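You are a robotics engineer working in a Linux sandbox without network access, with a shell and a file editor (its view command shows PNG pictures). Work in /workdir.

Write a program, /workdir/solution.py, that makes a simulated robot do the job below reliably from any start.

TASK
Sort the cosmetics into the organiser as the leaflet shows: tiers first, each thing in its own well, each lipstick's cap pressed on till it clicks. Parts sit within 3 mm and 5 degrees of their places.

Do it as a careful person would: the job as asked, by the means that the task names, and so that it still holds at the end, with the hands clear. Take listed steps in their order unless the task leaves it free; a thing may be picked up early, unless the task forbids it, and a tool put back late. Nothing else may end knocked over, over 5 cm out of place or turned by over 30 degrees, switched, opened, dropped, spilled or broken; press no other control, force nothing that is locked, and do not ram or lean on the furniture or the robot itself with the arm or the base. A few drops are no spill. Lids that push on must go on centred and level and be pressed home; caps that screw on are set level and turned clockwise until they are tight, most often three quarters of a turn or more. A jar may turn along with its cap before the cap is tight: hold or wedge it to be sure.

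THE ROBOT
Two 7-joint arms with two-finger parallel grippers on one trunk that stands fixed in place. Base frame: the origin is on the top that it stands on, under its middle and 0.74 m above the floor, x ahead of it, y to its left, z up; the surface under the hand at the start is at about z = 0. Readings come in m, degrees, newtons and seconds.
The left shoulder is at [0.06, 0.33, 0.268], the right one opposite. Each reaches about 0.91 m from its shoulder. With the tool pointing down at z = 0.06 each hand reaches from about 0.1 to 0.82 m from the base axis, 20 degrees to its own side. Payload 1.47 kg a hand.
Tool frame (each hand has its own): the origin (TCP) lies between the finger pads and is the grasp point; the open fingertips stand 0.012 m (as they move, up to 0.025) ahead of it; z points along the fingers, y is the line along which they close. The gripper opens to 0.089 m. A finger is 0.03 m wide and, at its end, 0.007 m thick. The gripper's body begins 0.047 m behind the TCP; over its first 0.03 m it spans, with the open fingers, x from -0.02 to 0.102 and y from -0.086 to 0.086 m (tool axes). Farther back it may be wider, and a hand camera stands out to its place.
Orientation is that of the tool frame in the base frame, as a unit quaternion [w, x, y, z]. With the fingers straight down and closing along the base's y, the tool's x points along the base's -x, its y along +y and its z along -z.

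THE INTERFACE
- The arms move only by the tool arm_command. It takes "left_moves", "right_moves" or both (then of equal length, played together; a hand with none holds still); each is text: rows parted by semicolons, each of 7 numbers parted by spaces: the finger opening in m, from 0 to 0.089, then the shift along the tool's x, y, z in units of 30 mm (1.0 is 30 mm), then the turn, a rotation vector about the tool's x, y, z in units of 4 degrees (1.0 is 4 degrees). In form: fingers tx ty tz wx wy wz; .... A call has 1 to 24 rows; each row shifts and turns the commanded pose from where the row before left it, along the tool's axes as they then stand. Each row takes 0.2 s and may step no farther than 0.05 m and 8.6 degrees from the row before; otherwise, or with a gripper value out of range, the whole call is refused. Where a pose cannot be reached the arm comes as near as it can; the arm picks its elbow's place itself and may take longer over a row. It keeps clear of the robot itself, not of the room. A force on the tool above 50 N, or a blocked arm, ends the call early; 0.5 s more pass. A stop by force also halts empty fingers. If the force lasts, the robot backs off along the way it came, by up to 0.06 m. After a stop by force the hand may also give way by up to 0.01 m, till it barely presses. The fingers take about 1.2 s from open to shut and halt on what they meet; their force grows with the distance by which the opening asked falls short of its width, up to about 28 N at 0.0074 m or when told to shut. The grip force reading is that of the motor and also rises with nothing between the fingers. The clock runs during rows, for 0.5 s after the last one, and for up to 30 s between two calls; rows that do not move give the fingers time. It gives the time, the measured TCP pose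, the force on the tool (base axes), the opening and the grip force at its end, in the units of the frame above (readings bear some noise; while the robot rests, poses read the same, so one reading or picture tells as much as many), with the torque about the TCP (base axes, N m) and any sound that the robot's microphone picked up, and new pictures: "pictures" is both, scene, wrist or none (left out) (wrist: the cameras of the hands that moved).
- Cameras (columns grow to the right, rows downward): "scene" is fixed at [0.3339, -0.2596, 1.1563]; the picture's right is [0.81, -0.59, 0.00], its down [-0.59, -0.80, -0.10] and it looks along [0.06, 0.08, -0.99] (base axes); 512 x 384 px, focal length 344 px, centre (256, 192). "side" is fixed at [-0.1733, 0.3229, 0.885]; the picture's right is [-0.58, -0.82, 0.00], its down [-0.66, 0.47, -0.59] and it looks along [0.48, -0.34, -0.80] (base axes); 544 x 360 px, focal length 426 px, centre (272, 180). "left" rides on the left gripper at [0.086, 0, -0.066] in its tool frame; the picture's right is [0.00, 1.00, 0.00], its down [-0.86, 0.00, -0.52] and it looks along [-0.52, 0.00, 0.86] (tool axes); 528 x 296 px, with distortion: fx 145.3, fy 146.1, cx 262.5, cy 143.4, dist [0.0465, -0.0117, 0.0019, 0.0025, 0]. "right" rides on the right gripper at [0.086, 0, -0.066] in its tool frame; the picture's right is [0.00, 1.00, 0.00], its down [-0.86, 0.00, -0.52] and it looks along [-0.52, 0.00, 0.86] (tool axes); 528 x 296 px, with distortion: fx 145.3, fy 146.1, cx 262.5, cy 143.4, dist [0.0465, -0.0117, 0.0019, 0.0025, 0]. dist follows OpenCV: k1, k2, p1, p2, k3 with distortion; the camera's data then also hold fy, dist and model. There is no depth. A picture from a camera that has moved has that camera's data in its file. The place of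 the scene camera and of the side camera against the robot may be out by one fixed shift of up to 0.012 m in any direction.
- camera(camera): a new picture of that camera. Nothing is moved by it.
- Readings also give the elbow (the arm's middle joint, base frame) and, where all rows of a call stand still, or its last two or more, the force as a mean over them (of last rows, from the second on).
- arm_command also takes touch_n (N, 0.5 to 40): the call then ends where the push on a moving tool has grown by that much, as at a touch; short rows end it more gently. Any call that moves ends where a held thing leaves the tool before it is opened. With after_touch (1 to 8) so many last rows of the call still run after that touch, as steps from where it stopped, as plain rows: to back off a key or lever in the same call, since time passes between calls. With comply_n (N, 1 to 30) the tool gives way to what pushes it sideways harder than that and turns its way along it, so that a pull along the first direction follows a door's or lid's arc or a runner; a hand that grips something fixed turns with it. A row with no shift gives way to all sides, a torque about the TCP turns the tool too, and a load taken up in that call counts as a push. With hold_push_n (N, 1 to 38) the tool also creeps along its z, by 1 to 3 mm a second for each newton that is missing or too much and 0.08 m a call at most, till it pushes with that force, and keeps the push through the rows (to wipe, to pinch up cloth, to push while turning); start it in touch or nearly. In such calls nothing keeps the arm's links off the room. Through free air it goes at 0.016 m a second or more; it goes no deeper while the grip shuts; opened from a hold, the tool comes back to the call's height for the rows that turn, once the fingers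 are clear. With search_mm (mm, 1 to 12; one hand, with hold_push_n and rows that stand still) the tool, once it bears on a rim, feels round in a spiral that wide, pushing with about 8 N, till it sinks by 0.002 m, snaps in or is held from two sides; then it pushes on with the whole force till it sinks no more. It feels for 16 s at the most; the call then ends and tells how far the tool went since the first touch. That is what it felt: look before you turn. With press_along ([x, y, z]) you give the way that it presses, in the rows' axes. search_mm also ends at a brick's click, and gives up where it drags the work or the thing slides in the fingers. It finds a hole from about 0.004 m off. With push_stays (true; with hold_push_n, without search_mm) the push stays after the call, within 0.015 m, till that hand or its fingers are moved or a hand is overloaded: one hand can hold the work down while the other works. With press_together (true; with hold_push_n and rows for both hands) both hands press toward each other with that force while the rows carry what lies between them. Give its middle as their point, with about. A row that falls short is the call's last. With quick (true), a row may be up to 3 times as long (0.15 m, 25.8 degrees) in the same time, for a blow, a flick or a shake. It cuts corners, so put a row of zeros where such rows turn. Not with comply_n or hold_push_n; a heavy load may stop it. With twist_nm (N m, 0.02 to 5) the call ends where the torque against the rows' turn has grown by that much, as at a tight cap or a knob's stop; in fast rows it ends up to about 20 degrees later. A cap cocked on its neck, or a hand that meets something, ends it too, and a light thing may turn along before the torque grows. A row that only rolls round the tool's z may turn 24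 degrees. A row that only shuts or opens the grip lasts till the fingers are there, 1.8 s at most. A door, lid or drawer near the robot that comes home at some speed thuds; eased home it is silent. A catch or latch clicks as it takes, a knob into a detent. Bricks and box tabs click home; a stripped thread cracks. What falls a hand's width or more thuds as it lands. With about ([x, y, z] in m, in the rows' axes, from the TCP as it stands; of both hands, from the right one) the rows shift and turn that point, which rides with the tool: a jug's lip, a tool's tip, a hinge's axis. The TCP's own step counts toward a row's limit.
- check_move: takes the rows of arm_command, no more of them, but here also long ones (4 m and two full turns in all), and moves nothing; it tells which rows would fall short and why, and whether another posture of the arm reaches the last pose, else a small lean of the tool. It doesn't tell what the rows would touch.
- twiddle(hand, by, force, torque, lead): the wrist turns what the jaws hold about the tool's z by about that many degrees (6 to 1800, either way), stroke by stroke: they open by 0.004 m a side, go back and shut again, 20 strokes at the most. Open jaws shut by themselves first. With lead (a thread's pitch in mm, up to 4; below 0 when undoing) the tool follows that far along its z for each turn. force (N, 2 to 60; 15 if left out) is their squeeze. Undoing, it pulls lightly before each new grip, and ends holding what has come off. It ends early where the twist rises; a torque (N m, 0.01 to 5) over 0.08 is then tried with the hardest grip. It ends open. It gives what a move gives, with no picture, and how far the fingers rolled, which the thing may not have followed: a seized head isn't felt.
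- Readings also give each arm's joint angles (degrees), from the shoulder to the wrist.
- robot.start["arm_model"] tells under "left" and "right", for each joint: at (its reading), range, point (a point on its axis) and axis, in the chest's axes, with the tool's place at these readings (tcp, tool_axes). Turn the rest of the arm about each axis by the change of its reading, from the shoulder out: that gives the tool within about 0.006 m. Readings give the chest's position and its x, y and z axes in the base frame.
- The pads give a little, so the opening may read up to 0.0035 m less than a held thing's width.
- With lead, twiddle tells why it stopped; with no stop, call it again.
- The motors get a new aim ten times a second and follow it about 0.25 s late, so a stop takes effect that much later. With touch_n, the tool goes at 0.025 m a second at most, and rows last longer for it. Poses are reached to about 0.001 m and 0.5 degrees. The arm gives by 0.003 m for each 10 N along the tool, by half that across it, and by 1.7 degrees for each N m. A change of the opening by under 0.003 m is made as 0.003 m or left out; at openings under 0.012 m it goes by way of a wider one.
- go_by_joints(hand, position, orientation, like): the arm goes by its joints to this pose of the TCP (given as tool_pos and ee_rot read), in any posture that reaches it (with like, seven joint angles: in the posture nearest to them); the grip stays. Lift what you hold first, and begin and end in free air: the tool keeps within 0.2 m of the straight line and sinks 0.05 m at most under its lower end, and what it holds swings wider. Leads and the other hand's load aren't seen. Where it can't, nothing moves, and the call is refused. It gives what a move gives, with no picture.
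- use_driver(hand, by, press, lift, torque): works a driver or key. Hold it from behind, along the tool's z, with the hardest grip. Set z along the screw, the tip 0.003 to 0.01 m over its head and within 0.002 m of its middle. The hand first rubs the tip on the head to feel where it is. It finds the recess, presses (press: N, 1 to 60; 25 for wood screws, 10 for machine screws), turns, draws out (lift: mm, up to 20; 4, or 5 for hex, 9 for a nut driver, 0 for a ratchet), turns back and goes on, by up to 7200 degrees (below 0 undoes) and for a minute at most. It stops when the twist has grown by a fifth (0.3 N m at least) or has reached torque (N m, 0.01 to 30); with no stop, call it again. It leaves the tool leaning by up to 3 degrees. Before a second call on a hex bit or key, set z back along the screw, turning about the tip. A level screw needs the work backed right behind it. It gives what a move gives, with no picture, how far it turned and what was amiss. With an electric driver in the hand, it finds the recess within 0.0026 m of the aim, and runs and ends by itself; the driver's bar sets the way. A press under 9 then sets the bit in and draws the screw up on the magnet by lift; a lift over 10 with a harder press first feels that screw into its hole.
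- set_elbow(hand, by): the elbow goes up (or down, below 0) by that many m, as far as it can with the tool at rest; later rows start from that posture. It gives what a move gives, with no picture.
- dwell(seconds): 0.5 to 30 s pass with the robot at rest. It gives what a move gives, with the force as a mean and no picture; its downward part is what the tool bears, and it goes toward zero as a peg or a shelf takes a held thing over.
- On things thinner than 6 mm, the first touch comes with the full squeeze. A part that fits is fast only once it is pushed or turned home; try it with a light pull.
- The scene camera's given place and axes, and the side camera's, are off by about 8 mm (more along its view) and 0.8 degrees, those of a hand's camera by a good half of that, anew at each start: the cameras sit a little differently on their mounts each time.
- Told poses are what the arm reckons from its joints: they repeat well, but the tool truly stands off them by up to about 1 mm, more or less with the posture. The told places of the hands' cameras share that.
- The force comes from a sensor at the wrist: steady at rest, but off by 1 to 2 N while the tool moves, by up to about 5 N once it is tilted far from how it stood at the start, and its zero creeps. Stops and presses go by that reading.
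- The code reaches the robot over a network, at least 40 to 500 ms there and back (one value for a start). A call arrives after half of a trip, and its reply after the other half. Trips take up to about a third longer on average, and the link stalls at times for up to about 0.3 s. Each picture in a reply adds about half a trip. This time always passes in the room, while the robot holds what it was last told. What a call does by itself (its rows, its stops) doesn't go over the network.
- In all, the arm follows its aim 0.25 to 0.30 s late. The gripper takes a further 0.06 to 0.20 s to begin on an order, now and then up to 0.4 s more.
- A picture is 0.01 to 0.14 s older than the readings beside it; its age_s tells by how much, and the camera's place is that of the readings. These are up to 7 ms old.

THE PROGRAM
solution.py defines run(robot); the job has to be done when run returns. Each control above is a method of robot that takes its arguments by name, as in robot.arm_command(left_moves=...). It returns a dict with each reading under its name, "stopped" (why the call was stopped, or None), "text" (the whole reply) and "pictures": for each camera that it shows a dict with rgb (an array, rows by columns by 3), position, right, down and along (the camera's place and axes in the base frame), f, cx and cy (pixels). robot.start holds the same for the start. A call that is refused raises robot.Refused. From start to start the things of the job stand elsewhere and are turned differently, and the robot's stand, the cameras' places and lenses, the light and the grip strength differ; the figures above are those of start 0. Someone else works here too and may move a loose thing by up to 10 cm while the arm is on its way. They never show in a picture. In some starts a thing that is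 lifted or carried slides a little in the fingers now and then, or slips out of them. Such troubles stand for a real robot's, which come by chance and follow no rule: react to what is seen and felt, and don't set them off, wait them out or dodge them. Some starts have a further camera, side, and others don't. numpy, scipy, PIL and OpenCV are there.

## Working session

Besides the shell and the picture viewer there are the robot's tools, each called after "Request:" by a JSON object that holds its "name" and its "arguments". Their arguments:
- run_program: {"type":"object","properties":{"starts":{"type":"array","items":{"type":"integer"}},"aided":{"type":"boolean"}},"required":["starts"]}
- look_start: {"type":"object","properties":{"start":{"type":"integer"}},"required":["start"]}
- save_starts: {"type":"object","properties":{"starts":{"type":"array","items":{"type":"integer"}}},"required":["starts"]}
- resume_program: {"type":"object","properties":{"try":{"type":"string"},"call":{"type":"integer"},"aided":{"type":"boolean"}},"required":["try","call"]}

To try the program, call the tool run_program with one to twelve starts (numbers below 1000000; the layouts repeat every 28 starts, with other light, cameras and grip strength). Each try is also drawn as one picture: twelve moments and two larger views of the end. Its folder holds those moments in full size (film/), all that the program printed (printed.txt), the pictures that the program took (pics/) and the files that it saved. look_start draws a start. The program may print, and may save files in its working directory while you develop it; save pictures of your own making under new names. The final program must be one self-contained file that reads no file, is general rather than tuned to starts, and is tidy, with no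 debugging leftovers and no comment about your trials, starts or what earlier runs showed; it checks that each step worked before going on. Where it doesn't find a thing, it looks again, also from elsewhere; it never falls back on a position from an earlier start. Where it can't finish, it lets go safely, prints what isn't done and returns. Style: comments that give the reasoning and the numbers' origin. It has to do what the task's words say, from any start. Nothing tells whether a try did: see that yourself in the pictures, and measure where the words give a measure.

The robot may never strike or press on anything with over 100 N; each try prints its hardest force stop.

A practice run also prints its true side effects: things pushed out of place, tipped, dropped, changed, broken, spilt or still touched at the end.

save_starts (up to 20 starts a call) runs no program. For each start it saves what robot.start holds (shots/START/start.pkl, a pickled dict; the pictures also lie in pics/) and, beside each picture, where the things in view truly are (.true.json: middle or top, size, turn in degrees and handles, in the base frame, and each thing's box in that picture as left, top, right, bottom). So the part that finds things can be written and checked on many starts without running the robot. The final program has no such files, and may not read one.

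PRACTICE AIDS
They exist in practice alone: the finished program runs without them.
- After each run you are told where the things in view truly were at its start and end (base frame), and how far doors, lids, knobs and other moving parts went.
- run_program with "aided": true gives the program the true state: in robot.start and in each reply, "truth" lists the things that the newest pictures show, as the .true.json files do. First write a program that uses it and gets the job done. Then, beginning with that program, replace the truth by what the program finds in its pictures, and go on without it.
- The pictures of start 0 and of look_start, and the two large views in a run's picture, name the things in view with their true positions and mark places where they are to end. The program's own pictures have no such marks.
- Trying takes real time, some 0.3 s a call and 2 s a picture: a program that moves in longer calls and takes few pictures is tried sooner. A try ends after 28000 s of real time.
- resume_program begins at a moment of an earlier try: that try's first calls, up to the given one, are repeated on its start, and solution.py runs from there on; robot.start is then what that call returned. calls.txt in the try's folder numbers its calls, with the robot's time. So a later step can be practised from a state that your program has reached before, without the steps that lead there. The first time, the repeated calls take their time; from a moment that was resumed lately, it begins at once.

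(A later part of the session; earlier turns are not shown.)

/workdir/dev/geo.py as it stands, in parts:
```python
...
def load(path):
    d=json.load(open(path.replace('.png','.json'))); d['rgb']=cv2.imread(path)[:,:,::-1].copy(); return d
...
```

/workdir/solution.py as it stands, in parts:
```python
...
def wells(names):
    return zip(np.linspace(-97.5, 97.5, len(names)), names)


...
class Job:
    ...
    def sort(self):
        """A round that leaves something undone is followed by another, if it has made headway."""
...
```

```bash
cd /workdir && python3 - <<'E'
import tokenize,ast
src=open('solution.py').read()
out=[]
for t in tokenize.generate_tokens(open('solution.py').readline):
    if t.type==tokenize.COMMENT and not t.string.startswith('# ---') and t.start[0]<1250: out.append((t.start[0],t.string))
for n in ast.walk(ast.parse(src)):
    if isinstance(n,(ast.FunctionDef,ast.ClassDef)) and ast.get_docstring(n) and n.lineno<1450 and not 860<n.lineno<1085: out.append((n.lineno,n.name+': '+' '.join(ast.get_docstring(n).split())))
for l,s in sorted(out): print(l,s)
E
ls tmp | grep -i leaf; ls pics | head
```

```text
22 # Poses
37 turn: The pose of a rotation vector.
66 gap: How far two poses lie apart: (distance, angle).
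72 tool_pose: Fingers down. At yaw 0 the camera is on the robot's side; a lean above 0 lowers it.
81 Trouble: A step didn't work; whoever catches this looks again and tries anew.
85 Refusal: The robot has refused a call, and nothing has moved.
89 Blocked: A body can't be got at as things stand; that may change as others are put away.
93 Lost: A body isn't where it was thought to be.
102 # Colours. They are medians over many pictures, each balanced on the table's wood. The fourth
103 # figure is the scatter against that of the wood: small, glossy things mirror what is round them.
120 # Colours are compared by brightness, warmth and greenness, taken from logarithms so that shade
121 # changes the first alone. Their tables are so fine that the wood spans a few cells each way.
134 colour_odds: The log likelihood of every colour code for a paint, in light or shade, pale or deep.
144 colour_evidence: From -1 to 1: how much more a colour looks like a paint than like anything behind it.
147 # seen steeply from above, their sides half mirror the blue tray
157 # in full light they can't be told from wood
167 # Shapes
170 Shape: A solid swept round an outline, which is a point for round things or else a rectangle. The profile goes up the outside and over the top. Its rows are (offset from the outline, height, colour from there to the next row). With a crimp, the outline is drawn out along x toward the top, as on a tube. Marks are further edges, each a pair of points and tangents. A border is a band so wide round the top's outline that must not have the top's colour.
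179 # the grid of the distance table, and how far it reaches out
198 ring: Evenly spaced points round the solid, and their level normals.
213 _make_skin: Points spread over the surface, each with its normal, its area and its paint.
232 _make_edges: Rings where the paint changes or the profile bends, and the marks.
246 _make_table: The signed distance from the surface, over offset and height.
269 edges: Edge points and tangents as seen from the eye: the fixed ones and the walls' outline.
297 Body: A thing of the job: its shape, and its pose once it has been found.
302 # the body that it belongs in, and its pose in that
304 # how far the pose may be out
305 # where it was when it went missing
306 # whether it has ever gone missing
307 # (merit, point) of what looks somewhat like it
308 # whether it has been seen to sit in its place
309 # whether it has been heard to snap home
329 # The things of the job. Sizes were measured in close pictures from the hand cameras, and the
330 # wells' depths by touch. Which thing goes where is read off the leaflet.
333 bottle: A round thing from (radius, height, colour) rows, closed at the foot and on top.
344 cap: Its foot is its mouth.
372 # How far over its foot the fingertips take each thing, best first: high enough to stay out of
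373 # the well, and where the pads meet a straight part. Brushes are taken by their handles.
380 # Each tier: its height, its wells' depth, its slot's y in the base, and its wells from left to
381 # right. In a tier's frame, and the base's, x runs to the right and the labels face -y.
388 # a well's radius over that of its thing's foot
390 # a tier lined up by sight alone stands so far left of its slot's middle
391 # a cap's mouth over its lipstick's foot, once it has clicked
392 # where a cap that is a little out catches on its way down
414 # The leaflet is the face of a slab that takes in its stand. It leans back by 30.
417 # The robot's own camera mast and the feet of its arms.
422 # The hand, as balls (x, y, z, radius) in the tool frame
429 fingertip: How far the tips stand ahead of the TCP: each finger swings on links 55 long.
434 balls: A slab of balls between two (y, z) points, and its mirror image.
448 # the pad's plate
449 # its back
450 # the finger's root
451 # outer link
452 # inner link
456 # the wrist
457 # a boss behind
458 # the camera
459 # its strut
463 # Seeing
466 # How far along a line of sight it is tested for what may hide a point.
468 # added to each pixel, so that grain in the dark isn't taken for edges
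469 # a change of 5 % from pixel to pixel counts as half an edge
472 View: One picture of a hand camera, undistorted, with the place that it was taken from.
486 # The camera's axes are told with more digits than the tool's.
490 # In logarithms an edge is as strong in shadow as in light.
501 refresh: Works out what depends on the camera's mount and tint.
515 without: A copy in which the pixels of these bodies don't count.
530 cells: The row and column that each point falls on; what is outside falls on the frame.
536 colours: Red, green and blue, as the logarithms that paints are compared by.
540 light: The median brightness at the points, as a logarithm.
549 white_balance: The gains that give the table its usual colour: it is the commonest one near that.
565 bare_table: From -1 to 1: how sure it is that wood shows at these points, in the two best views.
576 rough_mount: The camera's place to 2 mm, from where the open fingers stand in its pictures. The black fingers are all that is dark in every picture. Points just inside their outline are compared with points just outside it, for each shift of the camera.
608 Sighting: The parts of a body that a view would show if the body stood at about this pose.
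629 # pixels per mm
641 rate: For each pose: the sums of colour and of edge evidence, and their weights.
653 measure: Finds each edge point's edge within so many pixels, to a fraction of a pixel. Gives the points in the body's frame, the pixels found, their normals and their weights.
672 # of the parabola through the three
679 sightings: Sightings from the nearest views that show some of the body.
692 likeness: How well the pictures agree with each pose: colour from -1 to 1 and edges from 0 to 1.
697 # a glimpse of a few pixels counts for little
700 twists: Poses from rows of a shift and a rotation vector.
712 spread_out: A pose at every cell for every yaw.
718 spins: Whether turning the body about an upright changes its look.
723 on_table: The freedom of a body that rests on something level: a frame, and how far the body may be out along and about that frame's axes.
730 anyhow: The freedom of a body that may lie at any height and slant. The frame's x runs along it.
738 settle: The likest pose within a freedom, by grids that grow finer.
747 # Coarse steps may straddle an edge. Of two poses that look alike the nearer one wins.
755 slopes_of: How each edge point's pixel moves along its normal as the point moves.
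763 twist_rows: The same for a shift (mm) and a turn (degrees) of the points in this frame.
769 adjust: Moves bodies till their edges fit best. freedoms maps each body to its freedom. The cameras move on their mounts as well: freely and for good in a calibration, otherwise a little and for this fit alone, so that far and slanting edges count for no more than is due.
801 # Neighbouring points err together, so each counts as if 0.7 pixels out.
813 colour_merits: A quick rating of many poses, by 90 points of the skin, with nothing taken to hide them.
829 in_batches: Rates poses a thousand at a time, which keeps the arrays small.
834 candidates: The few places among the cells (x, y, z of the floor) that look most like the body. rest is the body's pose over a cell. First the upright over each cell is tested for any of the body's colours, then the best cells are tested with its whole skin at every turn.
861 # Arms
864 # the units and the limit of arm_command
865 # a row may turn by 8.6
866 # kept free at the ends of each joint's range
867 # row lengths; a row takes 0.2 s
868 # the upper arm leans back and outward
870 # the force reads 2 N off while moving
890 # the camera's pose on the tool, its gains
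891 # pixels by which the mount may be out
892 # the body in the hand and its pose in the tool frame
894 # how many snaps the microphone has heard
943 # a straight elbow or wrist loses its way
1014 # it may have landed between them
1091 # Finding things
1099 # the part of the table that a hand can get to
1100 # Where things are sought: the cells lie well under a thing's half width apart.
1106 room_map: For each cell, how far it is to a covered patch of 60 by 60 or more.
1117 nearest: How far it is across the table from each point to the nearest of the others.
1122 best_first: Sorts tuples that begin with a merit.
1135 lying: The pose of a round thing on its side, with its middle over the origin.
1140 # a tube tips toward its thin end
1145 grounded: Turned as in this pose, but over the origin and with its lowest point on the floor.
1151 rolled: The same place, turned about the body's own x through its middle.
1157 Scene: Where all things are, as far as the pictures have shown.
1172 # Short things go first, since the hand has to come lowest for them.
1179 # points on the table where something else may stand
1180 # Maps of how far it is to where that covers a wide patch, and to where it may be tall.
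1182 # the x at which the table ends
1189 floor: The height of what a loose thing would rest on at these points.
1201 judge: Settles a guess on its level. Gives its merit and its pose.
1208 judge_fallen: The same for a body that may lie anyhow: it is settled across, then along its length.
1217 fit_fallen: The pose that the fine fit of its edges then gives.
1226 presence: Whether a known thing is there. Shade alters its colours, so its edges count more.
1233 stands: Bare ground rates up to 0.2 as a round thing and up to 0.4 as a big one, while a thing in the hand's shade may rate as low as 0.35. A tier that was moved along its length may rate 0.7, but then it rates higher still further along.
1245 recheck: Tells whether the body is still about where it was, and if so fits it anew.
1254 refine: Fits bodies at rest to the nearest views of each camera.
1264 guesses: The likest places among the cells, best first, each with its merit.
1276 find_leaflet: Its footprint has bare wood before it and on both sides. It faces the robot.
1308 vacant: Whether the place is free of other parts. A round thing may reach down into a well. What is seen right by the robot's mast or arms is a part of them, or else out of reach.
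1316 share_out: Gives each body the best place offered to it, surest first, and no place to two. An offer that falls short is kept as a hunch, for a closer look.
1326 ways: A tier looks much the same turned round, or a well further along.
1333 standing_tiers: Offers for the missing tiers. Their heights and wells tell which is which.
1339 fallen_poses: Poses for a tier that may lie on any face, on top of other things, and aslant. First the line along which it lies is found, then how it is rolled about that.
1358 find_moved_tiers: A pose that hides the wells has less to get wrong, and one that is fitted six ways has more to gain, so both are marked down. A tier that has caught on a rib of the base stands at least 5 high, so one within 3.5 of its place is in it.
1372 fallen_guesses: Guesses for a round thing that may stand, lie, or lean on something. A fit with five freedoms has more to gain than a level one, so it is marked down.
1392 worth: The merit of a find. A label may spoil its colours, but a sharp outline all round isn't met by chance. Someone else's thing may look like it, but then it did from the first.
1403 newly_covered: The points over the cells at which something unknown has come to hide the wood.
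1410 find_round: A doubtful find is taken only after a wider search, with the sure ones out of the way. That search skips other people's sheets, where a like colour would draw all the guesses.
1428 face_labels: In the trays the labels face the tray's front. Knowing that keeps them to the front.
1437 note_clutter: Where no wood shows, something else stands. It may be tall, as a wall or a sign is, if that holds for a wide patch and for the air over it.
```

```bash
cd /workdir && sed -n 410,418p solution.py && python3 - <<'E'
import glob,json,cv2,numpy as np
# the picture of the last tries in which the leaflet is nearest and most face-on
best=[]
for f in glob.glob('runs/036_start135/pics/*.png')+glob.glob('runs/036_start131/pics/*.png'):
    d=json.load(open(f[:-3]+'json'))
    if 'scene' in f or 'side' in f: continue
    im=cv2.imread(f); m=(im.min(2)>150)&(np.ptp(im.astype(int),axis=2)<35)
    best.append((m[60:236,130:400].mean(),f))
best.sort(reverse=True);print(best[:4])
ims=[cv2.resize(cv2.imread(f)[::-1,::-1],None,fx=2.4,fy=2.4,interpolation=cv2.INTER_CUBIC) for _,f in best[:2]]
cv2.imwrite('tmp/leaf.png',np.vstack(ims))
E
ls tmp/*.png | wc -l; ls -S tmp/*.png | head -20
```

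```text
BLUE_TRAY = Shape([(-7, 0, "sky"), (0, 26, "sky"), (-6.5, 26, "sky"), (-11, 3, "sky"), (-78.5, 3)],
                  half=(141.5, 78.5), corner=29, border=30)
DARK_TRAY = Shape([(-3, 0, "maroon"), (0, 14, "maroon"), (-4, 14, "maroon"), (-7, 4, "maroon"),
                   (-74, 4)], half=(138.5, 74), corner=23, border=30)
# The leaflet is the face of a slab that takes in its stand. It leans back by 30.
LEAFLET = Shape([(0, 0, "any"), (0, 100, "paper"), (-150, 100)], half=(210, 150))
LEAFLET_REST = shift(z=130) @ turn(x=60) @ shift(z=-100)
# The robot's own camera mast and the feet of its arms.
MAST, ARM_FOOT = bottle((45, 0, "any"), (45, 600, "any")), bottle((65, 0, "any"), (65, 330, "any"))
[(np.float64(0.3039772727272727), 'runs/036_start135/pics/000_right.png'), (np.float64(0.29583333333333334), 'runs/036_start131/pics/024_left.png'), (np.float64(0.27996632996633), 'runs/036_start135/pics/072_right.png'), (np.float64(0.25460858585858587), 'runs/036_start131/pics/124_right.png')]
9
tmp/a.png
tmp/a3.png
tmp/a2.png
tmp/a1.png
tmp/leaf.png
tmp/b.png
tmp/028_start60.png
tmp/028_start58.png
tmp/028_start61.png
```

View /workdir/tmp/leaf.png

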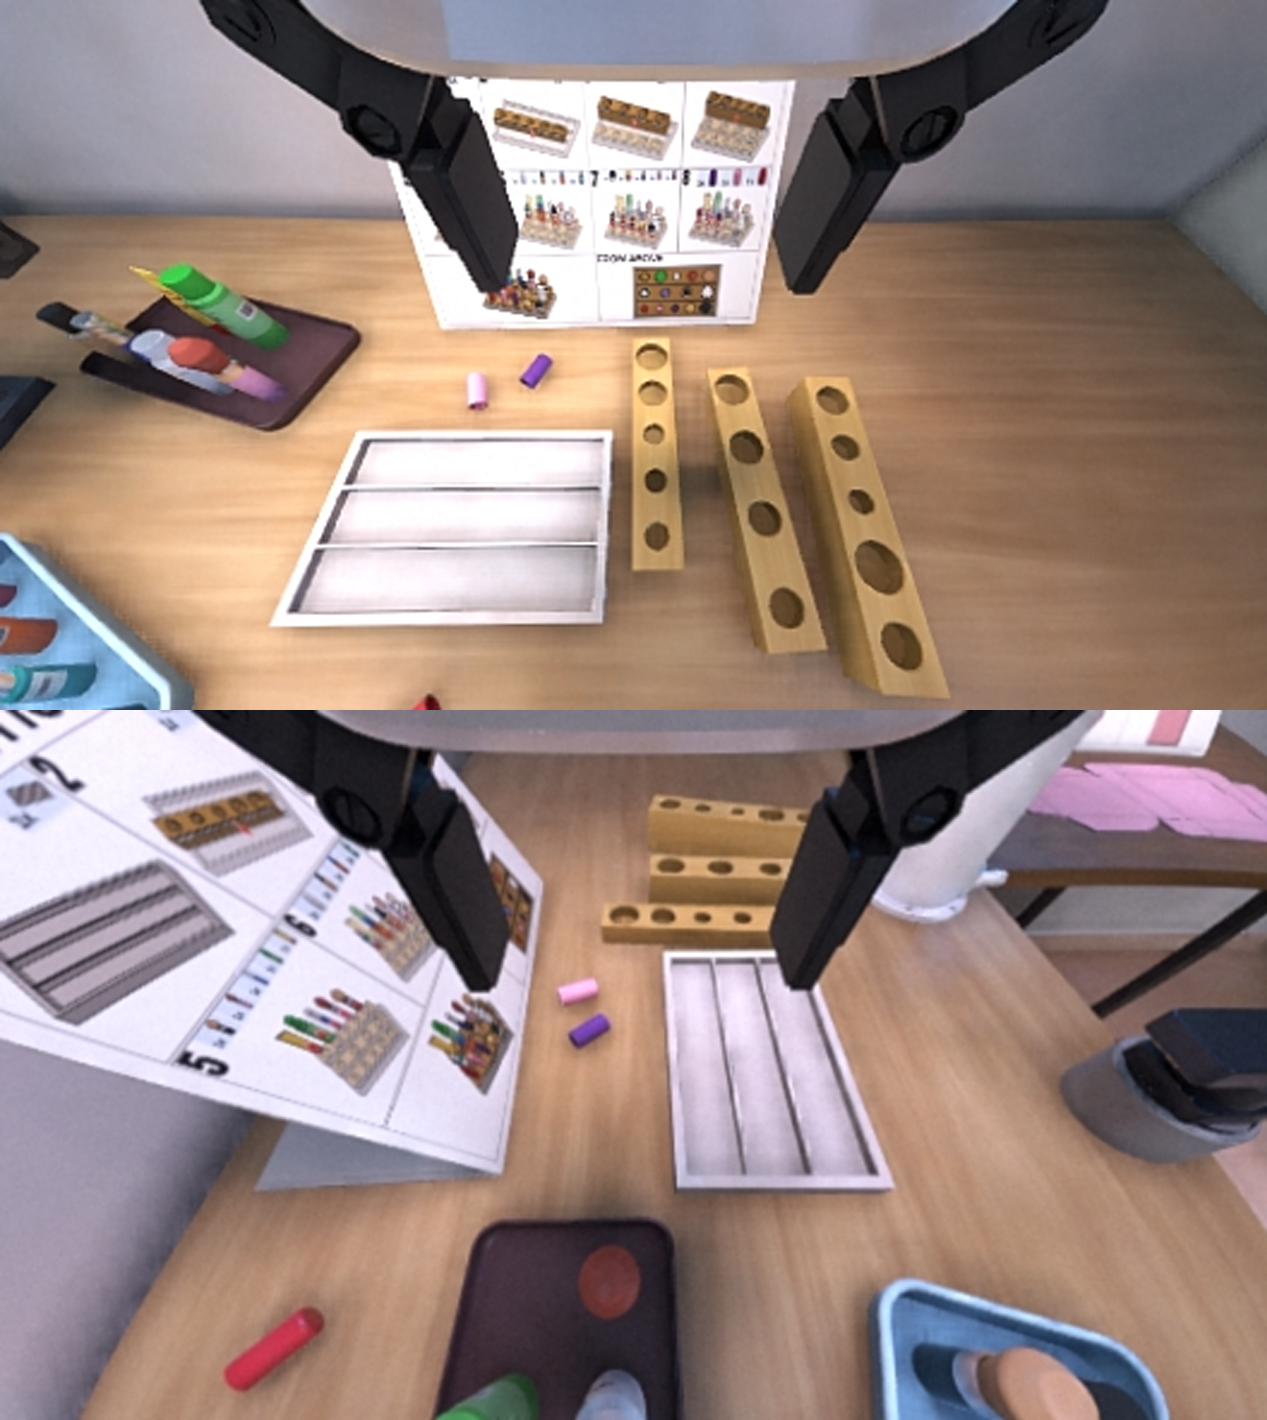

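```bash
cd /workdir && sed -n 380,392p solution.py && python3 - <<'E'
import numpy as np
# true end places (mm) of run 036: tier x,y then each listed thing's x,y, left to right
E={128:[[277,-159,277,-61,277,-110,277,-159,276,-209,276,-258],[329,-159,329,-62,328,-126,329,-192,329,-257],[379,-160,379,-63,379,-112,379,-160,380,-210]],
129:[[278,-110,278,-13,278,-61,277,-110,277,-159,277,-208],[328,-110,327,-13,328,-77,327,-143,327,-209],[379,-110,379,-12,380,-61,379,-109,379,-158]],
130:[[277,-260,277,-163,277,-212,277,-261,277,-309,277,-359],[328,-260,327,-162,327,-228,327,-294,328,-358],[379,-260,379,-162,380,-211,379,-261,380,-309]],
131:[[277,-59,277,39,276,-10,277,-59,276,-109,278,-157],[328,-60,327,37,328,-28,328,-94,328,-158],[379,-60,378,38,379,-12,380,-61,379,-110]],
132:[[277,-59,277,39,277,-10,277,-59,277,-108,276,-158],[328,-60,329,38,329,-27,328,-94,328,-159],[379,-60,379,38,380,-12,380,-61,379,-110]],
133:[[227,-210,228,-112,227,-162,227,-210,227,-259,227,-308],[278,-210,278,-112,277,-177,278,-243,278,-307],[329,-209,330,-112,329,-161,328,-209,328,-258]],
134:[[277,-259,277,-161,277,-211,277,-260,276,-308,276,-357],[328,-260,329,-162,329,-228,329,-293,328,-358],[380,-260,379,-162,380,-211,379,-260,380,-310]],
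135:[[277,-359,276,-261,277,-310,277,-359,277,-409,277,-458],[328,-359,329,-261,329,-327,328,-392,328,-458],[379,-359,379,-261,380,-310,379,-359,379,-408]],
136:[[277,-10,277,88,277,40,277,-10,277,-59,276,-107],[328,-10,329,88,329,23,329,-43,328,-108],[379,-10,379,88,379,40,379,-10,379,-59]],
138:[[277,-160,276,-62,277,-111,277,-160,276,-209,276,-258],[328,-160,329,-63,328,-128,328,-194,328,-258],[379,-160,378,-63,379,-112,379,-161,380,-210]]}
for s,rows in E.items():
    w=0
    for r,n in zip(rows,(5,4,5)):
        r=np.reshape(r,(-1,2));wells=r[0]+np.c_[np.zeros(n),np.linspace(98,-98,n)]
        w=max(w,np.linalg.norm(r[1:]-wells[:len(r)-1],axis=1).max())
    t=np.array([r[:2] for r in rows]);print(s,'worst thing off its well %.1f mm'%w,'tier pitch',np.diff(t[:,0]),'tier spread',np.ptp(t[:,1]))
E
cmp solution.py tmp/final_036.py && echo unchanged
```

```text
# Each tier: its height, its wells' depth, its slot's y in the base, and its wells from left to
# right. In a tier's frame, and the base's, x runs to the right and the labels face -y.
TIERS = {
    "low tier": (25, 16, -50.9,
                 ["red lipstick", "pink lipstick", "purple lipstick", "glitter", "wax"]),
    "middle tier": (40, 20, 0.0, ["cologne", "primer", "foundation", "milk"]),
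    "high tier": (55, 21, 50.9, ["tube", "aloe", "mascara", "blusher", "kabuki"]),
}
WELL_PLAY = 0.7        # a well's radius over that of its thing's foot
BASE_FLOOR = 10.0
SIGHT_BIAS = 0.4       # a tier lined up by sight alone stands so far left of its slot's middle
CAP_SEAT = 34.0        # a cap's mouth over its lipstick's foot, once it has clicked
SLEEVE_TOP = 52.0      # where a cap that is a little out catches on its way down
128 worst thing off its well 1.4 mm tier pitch [52 50] tier spread 1
129 worst thing off its well 1.4 mm tier pitch [50 51] tier spread 0
130 worst thing off its well 1.7 mm tier pitch [51 51] tier spread 0
131 worst thing off its well 1.4 mm tier pitch [51 51] tier spread 1
132 worst thing off its well 1.4 mm tier pitch [51 51] tier spread 1
133 worst thing off its well 1.4 mm tier pitch [51 51] tier spread 1
134 worst thing off its well 1.2 mm tier pitch [51 52] tier spread 1
135 worst thing off its well 1.2 mm tier pitch [51 51] tier spread 0
136 worst thing off its well 1.4 mm tier pitch [51 51] tier spread 0
138 worst thing off its well 1.4 mm tier pitch [51 51] tier spread 0
unchanged
```

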